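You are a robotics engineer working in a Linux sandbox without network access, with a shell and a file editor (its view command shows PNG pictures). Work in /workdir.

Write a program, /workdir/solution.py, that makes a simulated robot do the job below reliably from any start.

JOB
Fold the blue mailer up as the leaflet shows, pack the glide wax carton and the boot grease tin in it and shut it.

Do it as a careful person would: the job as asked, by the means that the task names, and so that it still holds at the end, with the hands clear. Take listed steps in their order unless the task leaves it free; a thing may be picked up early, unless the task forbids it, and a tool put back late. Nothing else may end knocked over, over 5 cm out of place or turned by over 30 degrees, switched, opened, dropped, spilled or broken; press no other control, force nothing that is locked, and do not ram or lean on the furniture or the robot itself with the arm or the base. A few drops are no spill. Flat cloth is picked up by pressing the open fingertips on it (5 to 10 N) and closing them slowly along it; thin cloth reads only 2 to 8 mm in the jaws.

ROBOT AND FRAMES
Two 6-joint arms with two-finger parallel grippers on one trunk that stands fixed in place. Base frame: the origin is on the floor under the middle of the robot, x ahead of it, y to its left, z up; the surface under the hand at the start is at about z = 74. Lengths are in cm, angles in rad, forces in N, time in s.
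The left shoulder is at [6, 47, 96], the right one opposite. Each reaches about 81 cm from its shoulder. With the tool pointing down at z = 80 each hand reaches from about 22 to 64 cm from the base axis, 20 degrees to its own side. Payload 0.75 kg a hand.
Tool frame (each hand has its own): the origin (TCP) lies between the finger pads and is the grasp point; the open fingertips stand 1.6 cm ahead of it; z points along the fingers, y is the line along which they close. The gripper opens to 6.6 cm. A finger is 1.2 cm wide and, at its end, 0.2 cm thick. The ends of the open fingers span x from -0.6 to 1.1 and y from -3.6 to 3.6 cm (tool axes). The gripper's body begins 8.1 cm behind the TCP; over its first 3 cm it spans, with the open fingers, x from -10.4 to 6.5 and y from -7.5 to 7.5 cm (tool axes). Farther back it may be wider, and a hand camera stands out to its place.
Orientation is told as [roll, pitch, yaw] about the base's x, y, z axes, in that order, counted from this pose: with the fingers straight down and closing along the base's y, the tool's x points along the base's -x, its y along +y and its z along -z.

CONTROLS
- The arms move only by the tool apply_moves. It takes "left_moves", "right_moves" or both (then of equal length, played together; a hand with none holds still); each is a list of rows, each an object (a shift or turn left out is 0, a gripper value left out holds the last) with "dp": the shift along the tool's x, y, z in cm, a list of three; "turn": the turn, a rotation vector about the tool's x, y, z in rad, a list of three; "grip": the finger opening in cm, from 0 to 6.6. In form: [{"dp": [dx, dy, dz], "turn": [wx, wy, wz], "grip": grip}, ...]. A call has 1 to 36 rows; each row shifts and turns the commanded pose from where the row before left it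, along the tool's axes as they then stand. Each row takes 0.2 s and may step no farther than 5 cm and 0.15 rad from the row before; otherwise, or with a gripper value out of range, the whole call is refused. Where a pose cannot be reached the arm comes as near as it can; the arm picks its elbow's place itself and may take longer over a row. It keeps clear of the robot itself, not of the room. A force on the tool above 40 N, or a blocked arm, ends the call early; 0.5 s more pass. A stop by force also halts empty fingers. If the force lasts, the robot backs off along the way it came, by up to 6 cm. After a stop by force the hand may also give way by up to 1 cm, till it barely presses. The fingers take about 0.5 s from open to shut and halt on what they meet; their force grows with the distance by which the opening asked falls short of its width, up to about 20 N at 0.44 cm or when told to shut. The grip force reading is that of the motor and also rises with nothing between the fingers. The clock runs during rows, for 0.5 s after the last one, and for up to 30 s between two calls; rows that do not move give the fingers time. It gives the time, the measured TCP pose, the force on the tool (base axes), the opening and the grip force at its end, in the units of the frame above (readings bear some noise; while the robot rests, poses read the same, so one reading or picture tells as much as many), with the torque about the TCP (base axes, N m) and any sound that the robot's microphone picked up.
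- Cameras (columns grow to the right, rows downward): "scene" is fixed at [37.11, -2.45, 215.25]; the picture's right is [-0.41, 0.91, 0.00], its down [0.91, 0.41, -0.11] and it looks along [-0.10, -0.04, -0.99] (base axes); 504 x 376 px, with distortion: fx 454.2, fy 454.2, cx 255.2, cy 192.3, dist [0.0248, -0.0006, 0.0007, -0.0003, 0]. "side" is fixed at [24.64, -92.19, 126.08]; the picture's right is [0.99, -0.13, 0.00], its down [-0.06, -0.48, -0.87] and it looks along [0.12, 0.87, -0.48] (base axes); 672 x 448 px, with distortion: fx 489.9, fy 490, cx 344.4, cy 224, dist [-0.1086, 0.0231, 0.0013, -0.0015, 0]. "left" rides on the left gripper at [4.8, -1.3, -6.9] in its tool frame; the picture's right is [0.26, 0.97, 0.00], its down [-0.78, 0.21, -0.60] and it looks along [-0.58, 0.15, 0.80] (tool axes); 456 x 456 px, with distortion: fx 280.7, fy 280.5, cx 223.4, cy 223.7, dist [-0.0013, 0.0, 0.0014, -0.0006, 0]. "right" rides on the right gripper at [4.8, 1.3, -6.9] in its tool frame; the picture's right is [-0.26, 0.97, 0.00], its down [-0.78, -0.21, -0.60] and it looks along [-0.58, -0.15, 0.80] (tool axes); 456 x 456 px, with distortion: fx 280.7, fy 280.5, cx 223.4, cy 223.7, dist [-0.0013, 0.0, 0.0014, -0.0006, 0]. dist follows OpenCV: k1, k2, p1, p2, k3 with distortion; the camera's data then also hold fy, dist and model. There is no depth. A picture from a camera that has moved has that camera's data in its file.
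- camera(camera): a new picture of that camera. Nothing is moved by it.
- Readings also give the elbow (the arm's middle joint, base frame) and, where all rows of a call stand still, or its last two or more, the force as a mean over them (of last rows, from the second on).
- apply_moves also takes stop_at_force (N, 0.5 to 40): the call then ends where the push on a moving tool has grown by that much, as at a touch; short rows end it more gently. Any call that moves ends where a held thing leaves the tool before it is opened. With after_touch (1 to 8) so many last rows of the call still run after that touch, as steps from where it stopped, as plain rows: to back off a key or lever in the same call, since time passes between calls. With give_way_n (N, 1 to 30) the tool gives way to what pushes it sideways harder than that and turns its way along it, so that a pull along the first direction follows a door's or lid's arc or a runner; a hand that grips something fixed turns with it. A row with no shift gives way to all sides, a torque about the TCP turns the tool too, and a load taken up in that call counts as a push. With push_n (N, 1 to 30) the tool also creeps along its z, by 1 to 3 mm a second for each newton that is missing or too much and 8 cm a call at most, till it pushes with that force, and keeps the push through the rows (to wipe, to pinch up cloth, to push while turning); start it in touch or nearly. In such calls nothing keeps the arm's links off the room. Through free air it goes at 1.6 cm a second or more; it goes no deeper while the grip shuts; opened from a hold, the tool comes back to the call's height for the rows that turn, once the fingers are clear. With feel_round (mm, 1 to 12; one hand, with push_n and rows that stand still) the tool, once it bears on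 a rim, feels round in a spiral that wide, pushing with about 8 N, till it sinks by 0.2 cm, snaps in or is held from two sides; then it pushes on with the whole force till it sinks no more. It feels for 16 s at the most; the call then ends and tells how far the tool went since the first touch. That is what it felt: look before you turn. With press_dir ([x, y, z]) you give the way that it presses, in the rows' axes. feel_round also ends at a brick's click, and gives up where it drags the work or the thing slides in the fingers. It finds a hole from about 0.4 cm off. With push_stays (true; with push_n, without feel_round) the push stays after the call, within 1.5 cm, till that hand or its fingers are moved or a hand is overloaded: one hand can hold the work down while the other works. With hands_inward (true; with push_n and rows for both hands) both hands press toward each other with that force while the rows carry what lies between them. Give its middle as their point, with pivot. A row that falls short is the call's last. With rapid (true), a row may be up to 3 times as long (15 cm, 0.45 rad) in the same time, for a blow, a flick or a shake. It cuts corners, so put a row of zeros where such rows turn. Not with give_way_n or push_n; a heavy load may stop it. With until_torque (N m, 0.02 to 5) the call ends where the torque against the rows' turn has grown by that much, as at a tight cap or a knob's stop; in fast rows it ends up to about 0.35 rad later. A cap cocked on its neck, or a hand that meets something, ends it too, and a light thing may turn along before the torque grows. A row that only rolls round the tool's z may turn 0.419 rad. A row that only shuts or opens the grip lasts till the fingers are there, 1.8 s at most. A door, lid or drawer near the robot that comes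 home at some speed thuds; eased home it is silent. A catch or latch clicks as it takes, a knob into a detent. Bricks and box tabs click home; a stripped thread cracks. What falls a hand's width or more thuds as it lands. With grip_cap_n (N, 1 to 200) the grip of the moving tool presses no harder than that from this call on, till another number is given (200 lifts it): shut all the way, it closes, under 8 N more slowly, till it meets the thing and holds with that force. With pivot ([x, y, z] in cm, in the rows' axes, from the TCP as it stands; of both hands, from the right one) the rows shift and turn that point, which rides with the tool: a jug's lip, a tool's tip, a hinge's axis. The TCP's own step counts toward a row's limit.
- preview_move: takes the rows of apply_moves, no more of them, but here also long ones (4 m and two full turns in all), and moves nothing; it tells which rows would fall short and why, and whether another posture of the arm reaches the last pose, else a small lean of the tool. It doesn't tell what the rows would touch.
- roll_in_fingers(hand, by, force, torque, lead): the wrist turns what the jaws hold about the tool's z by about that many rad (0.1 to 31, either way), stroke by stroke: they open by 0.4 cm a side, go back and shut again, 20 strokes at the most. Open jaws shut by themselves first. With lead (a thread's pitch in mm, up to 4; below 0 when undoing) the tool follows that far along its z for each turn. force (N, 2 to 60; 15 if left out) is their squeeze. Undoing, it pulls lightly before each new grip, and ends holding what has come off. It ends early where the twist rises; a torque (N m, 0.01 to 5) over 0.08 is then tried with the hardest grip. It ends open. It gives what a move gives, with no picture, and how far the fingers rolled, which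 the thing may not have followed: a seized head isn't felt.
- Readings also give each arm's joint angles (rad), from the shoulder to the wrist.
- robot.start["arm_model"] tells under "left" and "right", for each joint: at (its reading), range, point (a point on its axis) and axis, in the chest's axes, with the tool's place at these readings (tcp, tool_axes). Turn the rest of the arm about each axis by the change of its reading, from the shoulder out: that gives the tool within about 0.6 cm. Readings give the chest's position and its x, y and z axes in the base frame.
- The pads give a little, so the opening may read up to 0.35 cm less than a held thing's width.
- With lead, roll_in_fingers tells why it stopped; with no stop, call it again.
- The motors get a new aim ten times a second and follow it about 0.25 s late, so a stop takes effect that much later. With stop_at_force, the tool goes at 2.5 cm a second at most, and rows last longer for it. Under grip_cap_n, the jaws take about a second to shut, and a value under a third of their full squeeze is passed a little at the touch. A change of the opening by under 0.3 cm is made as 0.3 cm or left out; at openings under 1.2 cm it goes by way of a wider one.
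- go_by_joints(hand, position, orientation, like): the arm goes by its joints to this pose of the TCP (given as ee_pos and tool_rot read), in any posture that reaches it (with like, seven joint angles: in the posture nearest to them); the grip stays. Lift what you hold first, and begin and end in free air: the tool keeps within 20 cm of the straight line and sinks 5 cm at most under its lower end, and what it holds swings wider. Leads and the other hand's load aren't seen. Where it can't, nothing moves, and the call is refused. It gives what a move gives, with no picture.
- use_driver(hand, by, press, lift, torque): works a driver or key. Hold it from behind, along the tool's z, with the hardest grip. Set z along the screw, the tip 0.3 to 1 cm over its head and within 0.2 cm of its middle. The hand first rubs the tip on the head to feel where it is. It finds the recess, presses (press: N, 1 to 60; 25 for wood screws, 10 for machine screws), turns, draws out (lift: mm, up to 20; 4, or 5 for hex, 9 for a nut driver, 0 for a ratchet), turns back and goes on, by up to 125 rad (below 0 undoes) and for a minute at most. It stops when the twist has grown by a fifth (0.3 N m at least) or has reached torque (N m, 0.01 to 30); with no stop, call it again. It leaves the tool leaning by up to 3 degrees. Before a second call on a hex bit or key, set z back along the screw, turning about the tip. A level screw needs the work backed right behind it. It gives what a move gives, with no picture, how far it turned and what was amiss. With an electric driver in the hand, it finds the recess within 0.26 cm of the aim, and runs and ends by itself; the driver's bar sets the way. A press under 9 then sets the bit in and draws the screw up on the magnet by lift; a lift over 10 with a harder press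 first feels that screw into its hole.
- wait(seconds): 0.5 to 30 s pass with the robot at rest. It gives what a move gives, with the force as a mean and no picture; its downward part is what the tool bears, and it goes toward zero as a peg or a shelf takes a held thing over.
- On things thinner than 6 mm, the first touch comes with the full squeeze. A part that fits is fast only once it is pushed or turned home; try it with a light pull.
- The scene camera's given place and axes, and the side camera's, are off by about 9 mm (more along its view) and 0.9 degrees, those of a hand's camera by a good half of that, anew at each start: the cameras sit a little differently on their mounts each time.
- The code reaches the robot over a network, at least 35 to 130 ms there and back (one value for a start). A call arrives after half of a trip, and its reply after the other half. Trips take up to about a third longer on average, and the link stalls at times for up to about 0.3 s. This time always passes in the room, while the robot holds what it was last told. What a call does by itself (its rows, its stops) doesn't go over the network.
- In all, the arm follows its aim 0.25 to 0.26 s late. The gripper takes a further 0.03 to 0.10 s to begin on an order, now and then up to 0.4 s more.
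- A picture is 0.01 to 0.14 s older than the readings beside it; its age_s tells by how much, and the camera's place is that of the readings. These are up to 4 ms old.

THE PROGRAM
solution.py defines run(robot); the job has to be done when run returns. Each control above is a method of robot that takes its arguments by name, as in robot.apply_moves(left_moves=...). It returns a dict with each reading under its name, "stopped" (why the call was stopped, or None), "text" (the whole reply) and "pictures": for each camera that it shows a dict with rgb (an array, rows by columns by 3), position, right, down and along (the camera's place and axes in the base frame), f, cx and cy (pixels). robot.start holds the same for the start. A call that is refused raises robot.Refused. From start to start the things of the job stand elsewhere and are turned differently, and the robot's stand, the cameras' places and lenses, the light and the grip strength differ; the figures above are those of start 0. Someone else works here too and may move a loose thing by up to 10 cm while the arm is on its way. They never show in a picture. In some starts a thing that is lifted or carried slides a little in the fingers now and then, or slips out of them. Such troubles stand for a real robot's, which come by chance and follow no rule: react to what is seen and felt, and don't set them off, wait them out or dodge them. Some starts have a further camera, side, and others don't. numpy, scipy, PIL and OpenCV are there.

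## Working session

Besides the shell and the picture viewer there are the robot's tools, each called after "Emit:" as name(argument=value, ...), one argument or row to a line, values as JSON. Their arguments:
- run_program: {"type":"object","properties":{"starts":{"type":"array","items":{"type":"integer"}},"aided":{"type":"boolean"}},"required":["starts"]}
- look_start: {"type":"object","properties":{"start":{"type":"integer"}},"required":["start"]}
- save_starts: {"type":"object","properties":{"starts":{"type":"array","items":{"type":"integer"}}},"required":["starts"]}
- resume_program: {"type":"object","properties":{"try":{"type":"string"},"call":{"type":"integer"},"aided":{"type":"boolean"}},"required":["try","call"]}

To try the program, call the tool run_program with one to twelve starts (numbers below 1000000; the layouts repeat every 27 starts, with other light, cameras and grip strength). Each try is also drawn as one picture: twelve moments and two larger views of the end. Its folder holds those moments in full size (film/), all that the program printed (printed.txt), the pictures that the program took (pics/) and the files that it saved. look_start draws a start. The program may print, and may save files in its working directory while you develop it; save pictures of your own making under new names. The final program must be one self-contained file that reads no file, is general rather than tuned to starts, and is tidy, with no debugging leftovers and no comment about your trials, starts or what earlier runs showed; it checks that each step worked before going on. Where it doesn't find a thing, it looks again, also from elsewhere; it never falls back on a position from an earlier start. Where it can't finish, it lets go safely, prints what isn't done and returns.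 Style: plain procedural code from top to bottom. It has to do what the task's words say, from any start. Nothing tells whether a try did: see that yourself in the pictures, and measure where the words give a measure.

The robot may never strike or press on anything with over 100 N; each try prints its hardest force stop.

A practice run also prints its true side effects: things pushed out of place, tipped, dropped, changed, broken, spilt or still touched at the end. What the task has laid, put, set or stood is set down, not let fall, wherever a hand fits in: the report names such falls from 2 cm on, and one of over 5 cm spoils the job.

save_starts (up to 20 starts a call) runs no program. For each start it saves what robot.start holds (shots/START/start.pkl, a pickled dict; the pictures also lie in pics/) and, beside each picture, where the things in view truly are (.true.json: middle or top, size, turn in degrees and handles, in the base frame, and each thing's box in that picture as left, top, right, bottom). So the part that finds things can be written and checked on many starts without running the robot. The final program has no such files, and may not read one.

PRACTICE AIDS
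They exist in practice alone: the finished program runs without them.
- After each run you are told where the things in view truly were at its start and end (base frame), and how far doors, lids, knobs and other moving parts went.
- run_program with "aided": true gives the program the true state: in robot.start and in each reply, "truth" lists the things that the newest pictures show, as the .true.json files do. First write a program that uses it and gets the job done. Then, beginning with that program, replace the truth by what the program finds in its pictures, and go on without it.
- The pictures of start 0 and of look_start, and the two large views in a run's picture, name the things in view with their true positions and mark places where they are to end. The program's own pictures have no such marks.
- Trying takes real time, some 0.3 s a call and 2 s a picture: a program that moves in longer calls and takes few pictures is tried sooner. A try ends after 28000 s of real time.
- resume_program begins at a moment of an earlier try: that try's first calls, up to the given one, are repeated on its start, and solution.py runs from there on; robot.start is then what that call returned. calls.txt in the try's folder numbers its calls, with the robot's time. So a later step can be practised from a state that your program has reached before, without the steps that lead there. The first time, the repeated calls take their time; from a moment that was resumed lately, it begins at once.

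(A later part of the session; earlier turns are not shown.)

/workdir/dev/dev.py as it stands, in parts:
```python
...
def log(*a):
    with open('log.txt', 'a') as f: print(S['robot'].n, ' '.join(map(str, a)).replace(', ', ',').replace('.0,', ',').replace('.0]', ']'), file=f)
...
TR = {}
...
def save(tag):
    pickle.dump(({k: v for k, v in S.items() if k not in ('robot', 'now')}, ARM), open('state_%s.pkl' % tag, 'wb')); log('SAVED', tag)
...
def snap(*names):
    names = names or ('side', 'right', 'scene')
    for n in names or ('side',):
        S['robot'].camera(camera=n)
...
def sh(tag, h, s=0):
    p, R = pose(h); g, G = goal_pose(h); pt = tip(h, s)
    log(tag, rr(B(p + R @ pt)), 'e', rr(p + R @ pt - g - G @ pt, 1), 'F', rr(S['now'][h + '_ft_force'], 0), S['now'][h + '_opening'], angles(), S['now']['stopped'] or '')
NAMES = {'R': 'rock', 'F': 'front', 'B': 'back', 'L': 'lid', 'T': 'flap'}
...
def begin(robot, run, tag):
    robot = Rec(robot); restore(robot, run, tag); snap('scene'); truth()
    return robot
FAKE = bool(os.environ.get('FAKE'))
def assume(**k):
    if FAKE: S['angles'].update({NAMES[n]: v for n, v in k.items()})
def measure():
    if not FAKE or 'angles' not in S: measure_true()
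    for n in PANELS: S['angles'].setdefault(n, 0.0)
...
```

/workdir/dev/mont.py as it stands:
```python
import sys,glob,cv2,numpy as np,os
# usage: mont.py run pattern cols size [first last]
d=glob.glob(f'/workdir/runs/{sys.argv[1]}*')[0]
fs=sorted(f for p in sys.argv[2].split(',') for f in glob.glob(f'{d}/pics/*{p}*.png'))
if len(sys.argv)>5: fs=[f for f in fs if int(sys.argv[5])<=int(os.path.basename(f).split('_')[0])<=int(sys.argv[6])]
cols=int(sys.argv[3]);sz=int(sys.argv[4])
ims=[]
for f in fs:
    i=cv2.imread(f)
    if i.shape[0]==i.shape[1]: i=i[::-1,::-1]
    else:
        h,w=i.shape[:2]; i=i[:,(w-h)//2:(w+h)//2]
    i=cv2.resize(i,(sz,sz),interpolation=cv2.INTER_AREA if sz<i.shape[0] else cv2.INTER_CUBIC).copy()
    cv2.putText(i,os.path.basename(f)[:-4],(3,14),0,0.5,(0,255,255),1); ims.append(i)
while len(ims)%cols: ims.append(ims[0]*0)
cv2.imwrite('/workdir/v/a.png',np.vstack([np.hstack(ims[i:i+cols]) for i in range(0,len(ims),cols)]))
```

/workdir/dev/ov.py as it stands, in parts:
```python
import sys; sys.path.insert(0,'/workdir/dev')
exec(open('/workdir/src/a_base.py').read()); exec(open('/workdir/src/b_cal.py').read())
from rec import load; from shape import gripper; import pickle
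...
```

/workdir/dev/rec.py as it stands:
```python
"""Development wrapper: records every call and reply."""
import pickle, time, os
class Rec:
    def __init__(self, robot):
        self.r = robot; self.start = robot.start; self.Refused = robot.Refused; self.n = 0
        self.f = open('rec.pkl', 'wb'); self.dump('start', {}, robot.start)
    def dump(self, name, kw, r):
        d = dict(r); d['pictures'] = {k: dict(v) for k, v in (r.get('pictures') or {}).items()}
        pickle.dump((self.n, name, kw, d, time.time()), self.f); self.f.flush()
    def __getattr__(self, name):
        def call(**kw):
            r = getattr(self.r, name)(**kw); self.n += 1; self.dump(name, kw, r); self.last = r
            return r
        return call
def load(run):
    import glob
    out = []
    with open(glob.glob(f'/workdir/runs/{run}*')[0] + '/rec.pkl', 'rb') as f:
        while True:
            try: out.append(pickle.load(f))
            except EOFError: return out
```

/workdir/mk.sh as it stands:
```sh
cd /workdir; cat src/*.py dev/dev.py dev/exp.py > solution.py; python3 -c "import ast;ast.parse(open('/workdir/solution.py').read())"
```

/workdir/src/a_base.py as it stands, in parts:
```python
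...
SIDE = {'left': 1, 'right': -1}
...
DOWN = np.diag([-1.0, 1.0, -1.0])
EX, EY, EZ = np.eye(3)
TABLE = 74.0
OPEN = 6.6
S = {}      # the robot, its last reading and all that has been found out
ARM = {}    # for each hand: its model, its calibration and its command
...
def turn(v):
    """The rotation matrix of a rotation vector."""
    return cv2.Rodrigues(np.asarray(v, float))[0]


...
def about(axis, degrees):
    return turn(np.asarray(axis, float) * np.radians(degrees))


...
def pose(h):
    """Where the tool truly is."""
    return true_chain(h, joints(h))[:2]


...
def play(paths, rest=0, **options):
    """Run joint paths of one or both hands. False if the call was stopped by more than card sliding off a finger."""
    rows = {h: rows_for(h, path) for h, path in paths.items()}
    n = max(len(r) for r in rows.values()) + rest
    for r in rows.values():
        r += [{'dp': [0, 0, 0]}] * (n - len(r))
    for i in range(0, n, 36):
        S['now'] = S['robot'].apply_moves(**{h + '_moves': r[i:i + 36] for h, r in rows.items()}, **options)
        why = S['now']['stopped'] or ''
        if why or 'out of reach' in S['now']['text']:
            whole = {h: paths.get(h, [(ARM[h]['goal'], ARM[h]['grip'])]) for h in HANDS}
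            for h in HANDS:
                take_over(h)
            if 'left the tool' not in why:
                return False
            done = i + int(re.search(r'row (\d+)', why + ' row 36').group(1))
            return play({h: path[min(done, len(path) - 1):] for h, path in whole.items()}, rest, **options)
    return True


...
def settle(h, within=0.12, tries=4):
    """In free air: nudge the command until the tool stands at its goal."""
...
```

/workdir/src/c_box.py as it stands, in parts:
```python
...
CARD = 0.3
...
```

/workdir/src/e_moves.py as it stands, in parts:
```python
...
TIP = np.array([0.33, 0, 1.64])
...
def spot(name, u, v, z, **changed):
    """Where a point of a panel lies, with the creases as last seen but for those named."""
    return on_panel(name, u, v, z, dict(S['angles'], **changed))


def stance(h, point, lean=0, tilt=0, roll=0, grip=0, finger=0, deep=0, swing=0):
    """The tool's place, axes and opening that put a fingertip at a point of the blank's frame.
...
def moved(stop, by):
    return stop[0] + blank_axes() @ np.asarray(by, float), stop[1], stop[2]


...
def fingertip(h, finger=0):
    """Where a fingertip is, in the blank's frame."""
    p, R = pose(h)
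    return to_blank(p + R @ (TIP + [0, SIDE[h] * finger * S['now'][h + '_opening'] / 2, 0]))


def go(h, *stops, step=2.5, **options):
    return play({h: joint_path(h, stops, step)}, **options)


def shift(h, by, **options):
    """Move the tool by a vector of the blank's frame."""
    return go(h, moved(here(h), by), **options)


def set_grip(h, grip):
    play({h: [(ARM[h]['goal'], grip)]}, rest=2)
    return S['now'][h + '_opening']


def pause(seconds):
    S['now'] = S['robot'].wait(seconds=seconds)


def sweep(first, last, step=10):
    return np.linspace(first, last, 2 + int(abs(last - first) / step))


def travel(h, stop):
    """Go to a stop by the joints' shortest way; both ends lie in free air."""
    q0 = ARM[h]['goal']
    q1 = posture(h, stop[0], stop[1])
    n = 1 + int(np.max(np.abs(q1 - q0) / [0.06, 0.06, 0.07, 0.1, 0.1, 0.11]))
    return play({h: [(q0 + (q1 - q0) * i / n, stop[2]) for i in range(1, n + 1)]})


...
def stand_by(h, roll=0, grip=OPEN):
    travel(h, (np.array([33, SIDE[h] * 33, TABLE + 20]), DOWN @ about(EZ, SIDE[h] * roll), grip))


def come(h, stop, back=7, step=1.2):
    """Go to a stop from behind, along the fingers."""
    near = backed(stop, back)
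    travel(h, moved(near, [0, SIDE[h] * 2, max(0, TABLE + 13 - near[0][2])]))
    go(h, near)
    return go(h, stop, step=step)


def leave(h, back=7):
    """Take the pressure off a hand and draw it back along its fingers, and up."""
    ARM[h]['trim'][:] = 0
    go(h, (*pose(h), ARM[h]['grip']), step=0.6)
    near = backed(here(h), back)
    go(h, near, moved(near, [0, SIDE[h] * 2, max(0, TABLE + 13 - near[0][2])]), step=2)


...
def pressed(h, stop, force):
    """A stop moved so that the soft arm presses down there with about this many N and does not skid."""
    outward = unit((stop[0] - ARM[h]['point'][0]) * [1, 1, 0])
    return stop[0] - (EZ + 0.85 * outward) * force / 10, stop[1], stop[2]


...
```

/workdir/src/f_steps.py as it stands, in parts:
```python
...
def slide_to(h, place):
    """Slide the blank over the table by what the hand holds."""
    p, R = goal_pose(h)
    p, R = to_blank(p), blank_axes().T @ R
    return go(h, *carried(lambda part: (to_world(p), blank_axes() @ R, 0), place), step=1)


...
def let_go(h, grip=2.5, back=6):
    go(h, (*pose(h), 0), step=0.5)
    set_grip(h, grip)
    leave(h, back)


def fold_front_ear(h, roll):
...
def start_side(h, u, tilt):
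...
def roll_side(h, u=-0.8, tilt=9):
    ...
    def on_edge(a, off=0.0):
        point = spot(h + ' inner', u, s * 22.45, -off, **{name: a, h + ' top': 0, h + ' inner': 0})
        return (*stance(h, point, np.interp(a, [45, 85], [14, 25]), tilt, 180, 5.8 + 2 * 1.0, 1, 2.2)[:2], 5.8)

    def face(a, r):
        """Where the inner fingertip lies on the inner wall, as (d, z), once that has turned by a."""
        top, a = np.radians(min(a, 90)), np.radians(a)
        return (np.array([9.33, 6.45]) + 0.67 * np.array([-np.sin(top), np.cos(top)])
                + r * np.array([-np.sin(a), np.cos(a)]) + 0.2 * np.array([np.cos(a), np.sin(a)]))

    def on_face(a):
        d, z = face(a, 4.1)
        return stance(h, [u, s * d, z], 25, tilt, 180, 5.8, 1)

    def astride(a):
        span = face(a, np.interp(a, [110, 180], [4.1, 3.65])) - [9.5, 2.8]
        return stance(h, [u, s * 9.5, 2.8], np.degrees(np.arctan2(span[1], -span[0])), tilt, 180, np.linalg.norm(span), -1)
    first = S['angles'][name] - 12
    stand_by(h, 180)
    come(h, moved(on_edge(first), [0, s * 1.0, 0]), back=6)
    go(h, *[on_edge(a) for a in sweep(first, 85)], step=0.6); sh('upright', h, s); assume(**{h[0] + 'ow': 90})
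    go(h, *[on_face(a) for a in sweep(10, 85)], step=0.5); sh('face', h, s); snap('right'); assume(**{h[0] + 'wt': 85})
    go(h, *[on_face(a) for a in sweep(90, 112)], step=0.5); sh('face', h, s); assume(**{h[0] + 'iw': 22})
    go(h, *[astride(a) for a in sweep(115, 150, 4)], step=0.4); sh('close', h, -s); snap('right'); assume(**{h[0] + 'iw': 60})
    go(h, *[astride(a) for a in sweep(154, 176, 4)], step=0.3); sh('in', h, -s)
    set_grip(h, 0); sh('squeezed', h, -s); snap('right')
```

```bash
cd /workdir && python3 - <<'E'
s=open('src/a_base.py').read()
s=s.replace("        why = S['now']['stopped'] or ''\n","        S['clicks'] = S.get('clicks', 0) + S['now']['text'].count('click')\n        why = S['now']['stopped'] or ''\n")
open('src/a_base.py','w').write(s)
s=open('src/e_moves.py').read()
s=s.replace('''def set_grip(h, grip):
    play({h: [(ARM[h]['goal'], grip)]}, rest=2)
''','''def set_grip(h, grip, cap=200):
    play({h: [(ARM[h]['goal'], grip)]}, rest=2 if cap == 200 else 8, grip_cap_n=cap)
''')
open('src/e_moves.py','w').write(s)
s=open('src/f_steps.py').read()
i=s.index('    def on_face(a):')
s=s[:i]+'''    def on_face(a):
        d, z = face(a, np.interp(a, [20, 90], [4.3, 4.9]))
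        return stance(h, [u, s * d, z], 25, tilt, 180, 6.5, 1)

    def astride(a):
        span = face(a, np.interp(a, [120, 180], [4.9, 5.1])) - [9.5, 1.35]
        return stance(h, [u, s * 9.5, 1.35], np.degrees(np.arctan2(span[1], -span[0])), tilt, 180, np.linalg.norm(span), -1)
    first = S['angles'][name] - 12
    stand_by(h, 180)
    come(h, moved(on_edge(first), [0, s * 1.0, 0]), back=6)
    go(h, *[on_edge(a) for a in sweep(first, 85)], step=0.6); sh('upright', h, s); assume(**{h[0] + 'ow': 90})
    go(h, *[on_face(a) for a in sweep(10, 85)], step=0.5); sh('face', h, s); assume(**{h[0] + 'wt': 85})
    go(h, *[on_face(a) for a in sweep(90, 115)], step=0.5); sh('face', h, s); assume(**{h[0] + 'iw': 25})
    go(h, *[astride(a) for a in sweep(122, 152, 3)], step=0.4); sh('close', h, -s); assume(**{h[0] + 'iw': 60})
    pause(10)
    go(h, *[astride(a) for a in sweep(155, 177, 3)], step=0.3); sh('in', h, -s); assume(**{h[0] + 'iw': 95})
    set_grip(h, 0); sh('squeezed', h, -s)
    press_tabs_home(h)


def press_tabs_home(h):
    S['clicks'] = 0
    set_grip(h, 0, 14)
    level = (*pose(h), 0)
    for force in range(14, 45, 5):
        go(h, pressed(h, level, force), step=0.3); sh('press%d' % force, h)
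        if S['clicks'] >= 2 or fingertip(h)[2] < 0.5:
            break
    go(h, pressed(h, (*pose(h), 0), 8), step=0.4)
    set_grip(h, 0); sh('firm', h)
'''
s=s.replace("180, 5.8 + 2 * 1.0, 1, 2.2)[:2], 5.8)","180, 6.5 + 2 * 1.0, 1, 2.2)[:2], 6.5)")
open('src/f_steps.py','w').write(s)
E
cat > dev/exp.py <<'E'
def run(robot):
    begin(robot, '042', 'rolled')
    h, o = 'left', 'right'
    set_grip(o, 0); go(o, pressed(o, (*pose(o), 0), 10), step=0.4); measure(); sh('fix', o)
    let_go(h); stand_by(h, 180); snap('scene'); measure(); sh('free', h)
    fold_front_ear(h, 180); assume(lfe=85); stand_by(h); snap('scene'); measure(); sh('fe', h); save('fe')
    start_side(h, -3.5, 11); stand_by(h); snap('scene'); measure(); sh('side', h); save('side')
    if S['angles']['left outer'] > 70 or FAKE: S['angles']['left outer'] = 44
    roll_side(h); save('rolled')
    let_go(o, 3); stand_by(o, 180)
    go(h, (*pose(h), 0), step=0.4); measure(); slide_to(h, [32, 0, 0]); let_go(h, 3); stand_by(h, 180)
    snap('scene', 'side'); measure(); sh('tray', h); save('tray')
E
./mk.sh; python3 dev/fake.py 042 17
```

```text
19 SAVED fe
42 SAVED side
47   near lrail/left inner=0.5
57 SAVED rolled
63   near lcam/left wing=-0.4 ld405/plate=-0.1
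64   near ld405/plate=-0.1
65   near ld405/plate=-0.1
66   near ld405/plate=-0.1
67   near ld405/plate=0.5
71 SAVED tray

dry run ok
```

```bash
cd /workdir && sed -i "s/slide_to(h, \[32, 0, 0\])/slide_to(h, [34, 0, 0])/" dev/exp.py; ./mk.sh
```

```text
(no output)
```

Emit:
resume_program(
  try="042_start13",
  call=252,
  aided=true,
)

```text
start 13: the program ran to its end; ended at 695 s after 84 calls; force stops 0; side effects: none; picture: runs/043_start13/film.png
truly, at the start (base frame, cm): blue mailer middle [36.8, 0.3, 74.1], turned -91.0 degrees; glide wax carton middle [48.6, 25.7, 74.9], turned -35.0 degrees; blue mailer inside top [37.2, 0.2, 74.3], turned -91.0 degrees; boot grease tin middle [44.0, -35.3, 74.9], turned -97.0 degrees; blue mailer right wall top middle [36.5, -15.7, 74.1], turned to 0.0 degrees (shut 90.0, open 0.0); blue mailer right outer wall middle [36.6, -12.2, 74.1], turned to -0.0 degrees (shut 90.0, open 0.0); blue mailer right inner wall middle [36.5, -19.2, 74.1], turned to 0.0 degrees (shut 90.0, open 0.0); blue mailer right back ear middle [45.3, -11.4, 74.1], turned to 0.0 degrees (shut 90.0, open 0.0); blue mailer right front ear middle [27.9, -11.1, 74.1], turned to -0.0 degrees (shut 90.0, open 0.0); blue mailer left outer wall middle [37.0, 12.7, 74.1], turned to -0.0 degrees (shut 90.0, open 0.0); blue mailer left front ear middle [28.3, 11.9, 74.1], turned to -0.0 degrees (shut 90.0, open 0.0); blue mailer right lid wing middle [54.1, -10.6, 74.1], turned to 0.0 degrees (shut 90.0, open 0.0); blue mailer left wall top middle [37.1, 16.2, 74.1], turned to 0.0 degrees (shut 90.0, open 0.0); blue mailer back wall middle [45.6, 0.1, 74.1], turned to -0.0 degrees (shut 90.0, open 0.0); blue mailer left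 inner wall middle [37.2, 19.7, 74.1], turned to 0.0 degrees (shut 90.0, open 0.0); blue mailer front wall middle [28.0, 0.4, 74.1], turned to 0.0 degrees (shut 90.0, open 0.0)
truly, at the end (base frame, cm): blue mailer middle [34.8, 1.0, 74.1], turned -89.0 degrees; glide wax carton middle [48.6, 25.7, 74.9], turned -35.0 degrees; blue mailer inside top [35.2, 1.0, 74.3], turned -89.0 degrees; boot grease tin middle [44.0, -35.3, 74.9], turned -97.0 degrees; blue mailer left lid wing middle [40.4, 11.6, 86.0], turned to 1.2 degrees (shut 90.0, open 0.0); blue mailer right lid wing middle [40.7, -9.4, 86.0], turned to 0.0 degrees (shut 90.0, open 0.0); blue mailer left wall top middle [34.7, 10.1, 80.5], turned to 79.5 degrees (shut 90.0, open 0.0); blue mailer right wall top middle [34.9, -8.0, 80.5], turned to 80.1 degrees (shut 90.0, open 0.0); blue mailer left outer wall middle [34.7, 10.4, 77.3], turned to 89.6 degrees (shut 90.0, open 0.0); blue mailer left inner wall middle [34.7, 9.7, 77.5], turned to 99.8 degrees (shut 90.0, open 0.0); blue mailer left back ear middle [37.9, 10.1, 77.2], turned to 89.5 degrees (shut 90.0, open 0.0); blue mailer right outer wall middle [34.9, -8.3, 77.3], turned to 89.6 degrees (shut 90.0, open 0.0); blue mailer right inner wall middle [34.9, -7.6, 77.5], turned to 99.1 degrees (shut 90.0, open 0.0); blue mailer right back ear middle [38.1, -7.9, 77.2], turned to 89.5 degrees (shut 90.0, open 0.0); blue mailer tuck flap middle [40.7, 1.1, 94.2], turned to 0.4 degrees (shut 90.0, open 0.0); blue mailer lid middle [40.6, 1.1, 85.9], turned to -0.3 degrees (shut 90.0, open 0.0)
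truly, parts that move: blue mailer right wall top turns from 90 (shut) to 0 (open) degrees: 0 at the start, 0 to 92.1 on the way, 80.1 at the end; blue mailer right outer wall turns from 90 (shut) to 0 (open) degrees: -0 at the start, -0 to 90.3 on the way, 89.6 at the end; blue mailer right inner wall turns from 90 (shut) to 0 (open) degrees: 0 at the start, 0 to 111 on the way, 99.1 at the end; blue mailer right back ear turns from 90 (shut) to 0 (open) degrees: 0 at the start, 0 to 89.5 on the way, 89.5 at the end; blue mailer right front ear turns from 90 (shut) to 0 (open) degrees: -0 at the start, -0 to 89.6 on the way, 89.5 at the end; blue mailer left outer wall turns from 90 (shut) to 0 (open) degrees: -0 at the start, -5.3 to 90.4 on the way, 89.6 at the end; blue mailer left front ear turns from 90 (shut) to 0 (open) degrees: -0 at the start, -5.9 to 147.4 on the way, 89.5 at the end; blue mailer right lid wing turns from 90 (shut) to 0 (open) degrees: 0 at the start, 0 to 0 on the way, 0 at the end
```

```bash
cd /workdir && cat runs/043*/log.txt | cut -c1-200; python3 dev/mont.py 043 scene,side 4 380
```

```text
4 fix [-0.8,-9,0.52] e [0.3,0.4,0.7] F [7,9,-0] 0.88 M[35.5,1],0 B=91 F=88 lbe=90 lfe=-6 llw=1 rfe=90 riw=100 row=90 rwt=80 
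11 free [-1.21,32.3,18.94] e [0.1,-0.2,0.6] F [7,-5,-1] 6.6 M[35.4,0.9],1,t4 B=91 F=88 lbe=85 lfe=-6 llw=1? rfe=90 riw=99 row=90 rwt=82 
15 ear [-2.42,6.21,4.18] e [0.7,-0.2,0.8] F [-3,6,3] 0.0 M[35.4,0.8],2,t4 B=91 F=89 lbe=85 lfe=147 llw=1 rfe=90 riw=99 row=90 rwt=82 
22 fe [-0.99,32.45,19.09] e [0.2,-0,0.7] F [8,-5,-1] 6.6 M[35.3,1],2,t5 B=90 F=89 lbe=85 lfe=87 llw=1? rfe=90 riw=99 row=90 rwt=82 
22 SAVED fe
23 rolled [-0.58,-8.94,1.39] e [0.2,0.3,0.5] F [6,8,-5] 0.82 M[35.6,1],2,t12 B=90 F=89 lbe=85 lfe=87 llw=1? rfe=90 riw=99 row=90 rwt=82 
29 under [-2.8,19.4,1.68] e [0.7,-0.5,0.8] F [-3,4,5] 5.5 M[35.6,0.9],2,t13 B=90 F=89 lbe=85 lfe=87 llw=1? low=-5 rfe=90? riw=99 row=90 rwt=82 
33 pinch 0.17
33 pinched [-3.12,17.91,6.52] e [0.4,-0.2,0.6] F [2,-2,4] 0.17 M[35.4,1.2],1,t6 B=90 F=89 lbe=85 lfe=87 liw=4 llw=1 low=19 lwt=5 rfe=90? riw=98 row=90 rwt=82 
34 up [-2.96,9.6,11.44] e [0.5,-0,0.7] F [-4,10,0] 0.17 M[35.6,1],2,t6 B=90 F=89 lbe=89 lfe=89 liw=-2 llw=1 low=84 rfe=90? riw=99 row=90 rwt=82 
46 side [-1.41,32.02,19.25] e [0.3,-0.1,0.9] F [2,-1,-6] 6.58 M[35.4,1.3],1,t5 B=90 F=89 lbe=86 lfe=87 llw=1? low=45 rfe=90? riw=99 row=90 rwt=81 
46 SAVED side
51 upright [-0.05,10.41,11.73] e [0.4,-0.2,0.9] F [-3,4,3] 6.55 M[35.5,1.2],1,t6 B=90 F=89 lbe=89 lfe=89 liw=3 llw=1 low=79 lwt=3 rfe=90? riw=99 row=90 rwt=81 
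52 face [-0.28,3.51,8.27] e [0.6,-0.3,1.1] F [-4,6,5] 6.58 M[35.6,1.2],1,t5 B=90 F=89 lbe=90 lfe=90 liw=11 llw=1 low=90 lwt=76 rfe=90? riw=99 row=90 rwt=81 
52   near lrail/left inner=-0.7
53 face [-0.61,3.84,5.53] e [0.2,-0.4,1] F [2,-1,6] 6.3 M[35.5,1.2],1,t4 B=90 F=89 lbe=90 lfe=90 liw=14 llw=1 low=90 lwt=99 rfe=90? riw=100 row=90 rwt=80 
53   near lrail/left inner=-1.2
54   near lrail/left inner=0.1
55 close [-0.14,9.29,2.06] e [0.7,-0.1,0.7] F [3,-2,2] 3.33 M[35.5,1],1,t1 B=90 F=89 lbe=90 lfe=90 liw=51 llw=1 low=90 lwt=99 rfe=90? riw=101 row=90 rwt=80 
56   near lrail/left inner=0.3
57 in [-0.19,9.13,2.55] e [0.7,-0.8,1.2] F [-5,9,7] 2.3 M[35.5,0.9],1,t2 B=90 F=89 lbe=90 lfe=89 liw=64 llw=1 low=89 lwt=97 rfe=90? riw=100 row=90 rwt=80 
58 squeezed [-0.24,9.13,2.55] e [0.6,-0.8,1.2] F [-3,5,6] 2.27 M[35.6,0.9],1,t2 B=90 F=89 lbe=90 lfe=89 liw=65 llw=1 low=89 lwt=96 rfe=90? riw=100 row=90 rwt=80 
60 press14 [-0.5,8.19,2.42] e [0.4,-0.8,1.2] F [7,-10,-3] 2.15 M[35.3,1],2,t1 B=90 F=89 lbe=90 lfe=89 liw=74 llw=1 low=89 lwt=90 rfe=90? riw=100 row=90 rwt=80 
60   near lrail/left inner=0.5
61 press19 [-0.59,8.29,2.15] e [0.6,-1,1.4] F [4,-9,7] 2.1 M[35.3,1],2 B=90 F=89 lbe=90 lfe=89 liw=76 llw=1 low=89 lwt=89 rfe=90? riw=101 row=90 rwt=80 
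61   near lrail/left inner=-0.1
62 press24 [-0.57,8.27,2.13] e [0.8,-1.4,1.9] F [-1,-2,17] 2.1 M[35.3,1],2 B=90 F=89 lbe=90 lfe=89 liw=76 llw=1 low=89 lwt=89 rfe=90? riw=101 row=90 rwt=80 
62   near lrail/left inner=-0.3
63 press29 [-0.51,8.3,2.12] e [1.2,-1.7,2.4] F [4,-7,21] 2.1 M[35.3,1],2 B=90 F=89 lbe=90 lfe=89 liw=76 llw=1 low=89 lwt=89 rfe=90? riw=101 row=90 rwt=80 
63   near lrail/left inner=-0.6
64 press34 [-0.56,8.32,1.95] e [1.4,-2,2.7] F [6,-7,23] 2.12 M[35.3,1],2 B=90 F=89 lbe=90 lfe=89 liw=76 llw=1 low=89 lwt=88 rfe=90? riw=101 row=90 rwt=80 
64   near lrail/left inner=-0.7
65 press39 [-0.56,8.27,1.85] e [1.6,-2.4,3.1] F [6,-11,23] 2.15 M[35.3,1],2 B=90 F=89 lbe=90 lfe=89 liw=77 llw=1 low=89 lwt=88 rfe=90? riw=101 row=90 rwt=80 
65   near lrail/left inner=-1.0
66 press44 [-0.58,8.3,1.59] e [1.8,-2.7,3.4] F [8,-12,25] 2.2 M[35.3,1],2 B=90 F=89 lbe=90 lfe=89 liw=77 llw=1 low=89 lwt=88 rfe=90? riw=101 row=90 rwt=80 
66   near lrail/left inner=-0.9
67   near lrail/left inner=-0.3
68 firm [-0.22,8.46,1.86] e [0.8,-0.4,1.1] F [2,-1,-3] 1.55 M[35.5,1],1,t1 B=90 F=89 lbe=90 lfe=90 liw=99 llw=1 low=89 lwt=74 rfe=90? riw=100 row=90 rwt=80 
68 SAVED rolled
73   near lrail/left inner=-0.1
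84 tray [-0.84,32.17,19.23] e [0,-0.2,0.9] F [6,-4,-0] 6.6 M[34.8,1],1 B=90? F=89? lbe=90 lfe=90? liw=100 llw=1 low=90 lwt=80 rbe=90 rfe=90? riw=99 row=90 rwt=80 
84 SAVED tray
```

View /workdir/v/a.png

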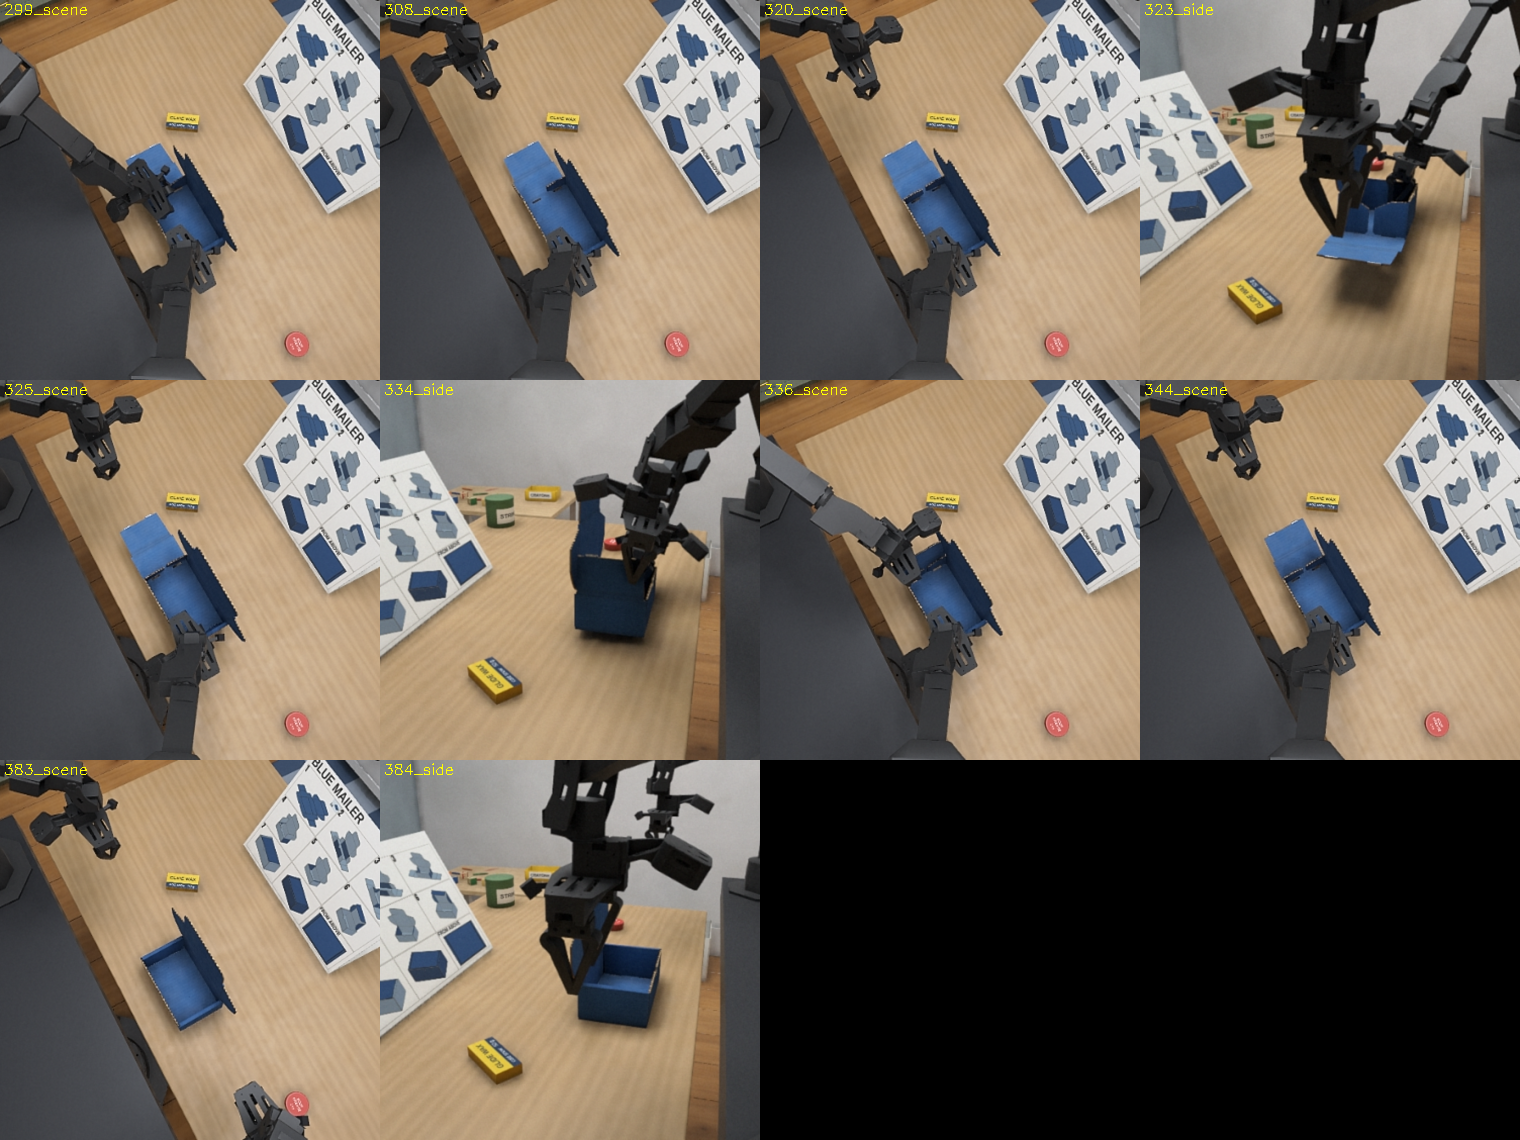

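```bash
cd /workdir && cat > src/g_lid.py <<'E'


# ---------------------------------------------------------------- packing

def on_thing(h, thing, z, grip):
    """The hand astride a thing, tilted along its length, the fingertips z over the table."""
    R = turn([0, 0, thing['yaw']]) @ about(EY, -16) @ DOWN @ about(EZ, 180)
    return np.array([*thing['at'], TABLE + z]) - R @ TIP, R, grip


def pick_up(h, thing):
    travel(h, on_thing(h, thing, 9, OPEN))
    go(h, on_thing(h, thing, 2.8, OPEN))
    settle(h)
    go(h, on_thing(h, thing, 0.5, OPEN), step=0.6)
    settle(h, 0.2)
    return set_grip(h, 0, 9)


def pack(h, thing, v):
    log('width', pick_up(h, thing)); low = fingertip(h)[2]; sh('picked', h)
    shift(h, [0, 0, 1.5], step=0.7)
    travel(h, stance(h, [0.7, SIDE[h] * 17, low + 2.5], 0, 16, 180))
    shift(h, [0, 0, 5.5], step=1.5)
    go(h, stance(h, [0.7, v, low + 7.8], 0, 16, 180), stance(h, [0.7, v, low + 2], 0, 16, 180), step=1.2)
    settle(h); sh('over', h)
    go(h, stance(h, [0.7, v, low + CARD - 0.15], 0, 16, 180), step=0.4); sh('down', h)
    set_grip(h, S['now'][h + '_opening'] + 1.0)
    shift(h, [0, 0, 9], step=1)
    stand_by(h, 180)


# ---------------------------------------------------------------- the lid

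def hold_lid(h):
    come(h, stance(h, spot('lid', 16.4, SIDE[h] * 6.8, CARD / 2), 75, 0, 90, 3.5), back=10)
    settle(h)
    return set_grip(h, 0)


def folding(h, name, point, lean, angle, off=0.0):
    """The hand's front finger on the back of a lid's flap or wing, the other one clear behind the lid."""
    tip = spot(name, *point, -off - np.interp(angle, [0, 60], [0.6, 0]), **{name: angle})
    lid = spot('lid', 20, 0, 0)[0]
    return stance(h, tip, lean, 0, 90, np.clip(lid + np.interp(angle, [130, 170], [0.9, 0.1]) - tip[0], 1.5, OPEN), -1)


def fold_on_lid(h, name, point, lean, back):
    come(h, folding(h, name, point, lean, 0, 1.2), back=back)
    settle(h, 0.2)
    go(h, *[folding(h, name, point, lean, a) for a in sweep(0, 90, 6)], step=0.5); sh('half', h, 0); snap('side')
    go(h, *[folding(h, name, point, lean, a) for a in sweep(95, 168, 5)], step=0.5); sh('flat', h, 0)
    set_grip(h, 0); sh('squeezed', h, 0); snap('side')
    assume(**{k: 172 for k, n in NAMES.items() if n == name})


def ease_off(h, name, point, lean, back):
    go(h, *[folding(h, name, point, lean, a) for a in sweep(165, 98, 5)], step=0.6)
    assume(**{k: 105 for k, n in NAMES.items() if n == name})
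    leave(h, back)


def shut_lid(h):
    def at(a, force):
        tilt = np.interp(a, [0, 50, 90], [38, 38, 15])
        edge = spot('lid', 22.9 - np.interp(a, [40, 65], [0, 1.6]), 0, 0, lid=a)
        stop = stance(h, edge, 0, tilt, 0, 4, deep=np.interp(a, [40, 65], [1.8, 0]))
        return pressed(h, moved(stop, np.interp(a, [40, 65], [0.75, 0]) * (about(EY, -tilt) @ EX)), force)
    first = S['angles']['lid']
    come(h, moved(at(first, 0), [0, 0, 1.5]), back=4)
    settle(h, 0.2)
    go(h, at(first, 0), at(first, 10), step=0.4); sh('hooked', h); snap('side')
    for lo, hi in ((first, 25), (30, 55), (60, 80), (82, 90)):
        go(h, *[at(a, np.interp(a, [10, 50], [12, 4])) for a in sweep(lo, hi, 4)], step=0.4); sh('lid%d' % hi, h); snap('side')
    for force in (10, 18, 26):
        go(h, at(90, force), step=0.3); sh('press', h)
    pause(3)
    leave(h)
E
cat > dev/exp.py <<'E'
def thing(k):
    t = TR[k]; return dict(at=np.array(t['centre'][:2]) + S['gauge'][:2], yaw=np.radians((t['yaw'] + 90) % 180 - 90) if k == 'gwc' else 0.0)
def run(robot):
    begin(robot, '043', 'tray')
    measure()
    pack('left', thing('gwc'), 3.5); measure()
    pack('right', thing('bgt'), -2.9); snap('scene'); measure(); log(TR['gwc']['centre'], TR['gwc']['yaw'], TR['bgt']['centre']); save('packed')
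    h, o = 'left', 'right'
    stand_by(o, 90); stand_by(h, 90)
    log('lid', hold_lid(o)); measure(); sh('held', o)
    flap = (27.1, SIDE[h] * 3)
    fold_on_lid(h, 'flap', flap, 20, 5); pause(30); ease_off(h, 'flap', flap, 20, 7); stand_by(h, 90); snap('side', 'scene'); measure(); sh('flap', h); save('flap')
    wing = lambda h: (h + ' wing', (17.9, SIDE[h] * 12.4), 75, 8)
    fold_on_lid(h, *wing(h)); pause(5)
    let_go(o, 3.5, 10); measure()
    fold_on_lid(o, *wing(o)); pause(25)
    ease_off(h, *wing(h)); stand_by(h); ease_off(o, *wing(o)); stand_by(o); snap('side', 'scene'); measure(); sh('wings', h); save('wings')
    shut_lid(h); stand_by(h); snap('side', 'scene'); measure(); sh('shut', h)
E
./mk.sh; python3 dev/fake.py 043 84
```

```text
7   near ld405/left wing=-2.5 lrail/left wing=-0.1
14   near lcam/flap=-0.0
26   near rcam/flap=0.0
28 SAVED packed
39   near lrail/flap=-1.1
40   near lrail/flap=-1.1
49 SAVED flap
54   near lrail/left wing=-0.8 lcam/left wing=0.5
55   near lrail/left wing=-0.8 lcam/left wing=0.5
67   near rrail/right wing=-0.6 rcam/right wing=0.6
68   near rrail/right wing=-0.6 rcam/right wing=0.6
81 SAVED wings
96   near ld405/flap=0.0
98   near ld405/flap=0.0

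dry run ok
```

```bash
cd /workdir && ls && ls src dev runs | head -100 && wc -l src/*.py dev/*.py
```

```text
dev
mk.sh
pics
runs
shots
solution.py
src
start0
v
dev:
__pycache__
c1.py
c2.py
cam.py
clear.py
dev.py
env.py
exp.py
exp_survey.py
fake.py
fing.py
flat.py
flatfits.pkl
he.py
hist.py
kfit.py
kfit2.py
kin.py
lay.py
lib0.py
mont.py
ov.py
rec.py
rect.py
sag2.py
sagfit.py
shape.py
tips.py

runs:
003_start0
004_start13
005_start13
006_start13
007_start13
008_start13
008_start26
009_start13
010_start13
011_start13
012_start13
013_start13
014_start13
015_start13
016_start13
017_start13
018_start13
019_start13
020_start13
021_start13
022_start13
023_start13
024_start13
025_start13
026_start13
027_start13
028_start13
029_start13
030_start13
031_start13
032_start13
033_start13
034_start13
035_start13
036_start13
037_start13
038_start13
039_start13
040_start13
041_start13
042_start13
043_start13

src:
a_base.py
b_cal.py
c_box.py
e_moves.py
f_steps.py
g_lid.py
  222 src/a_base.py
  175 src/b_cal.py
   47 src/c_box.py
  167 src/e_moves.py
  227 src/f_steps.py
   78 src/g_lid.py
   13 dev/c1.py
   12 dev/c2.py
   16 dev/cam.py
   36 dev/clear.py
  125 dev/dev.py
    7 dev/env.py
   18 dev/exp.py
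   35 dev/exp_survey.py
   37 dev/fake.py
   52 dev/fing.py
   70 dev/flat.py
   39 dev/he.py
    9 dev/hist.py
   13 dev/kfit.py
   25 dev/kfit2.py
   33 dev/kin.py
   21 dev/lay.py
   72 dev/lib0.py
   16 dev/mont.py
   15 dev/ov.py
   21 dev/rec.py
   37 dev/rect.py
   16 dev/sag2.py
   30 dev/sagfit.py
   21 dev/shape.py
   12 dev/tips.py
 1717 total
```

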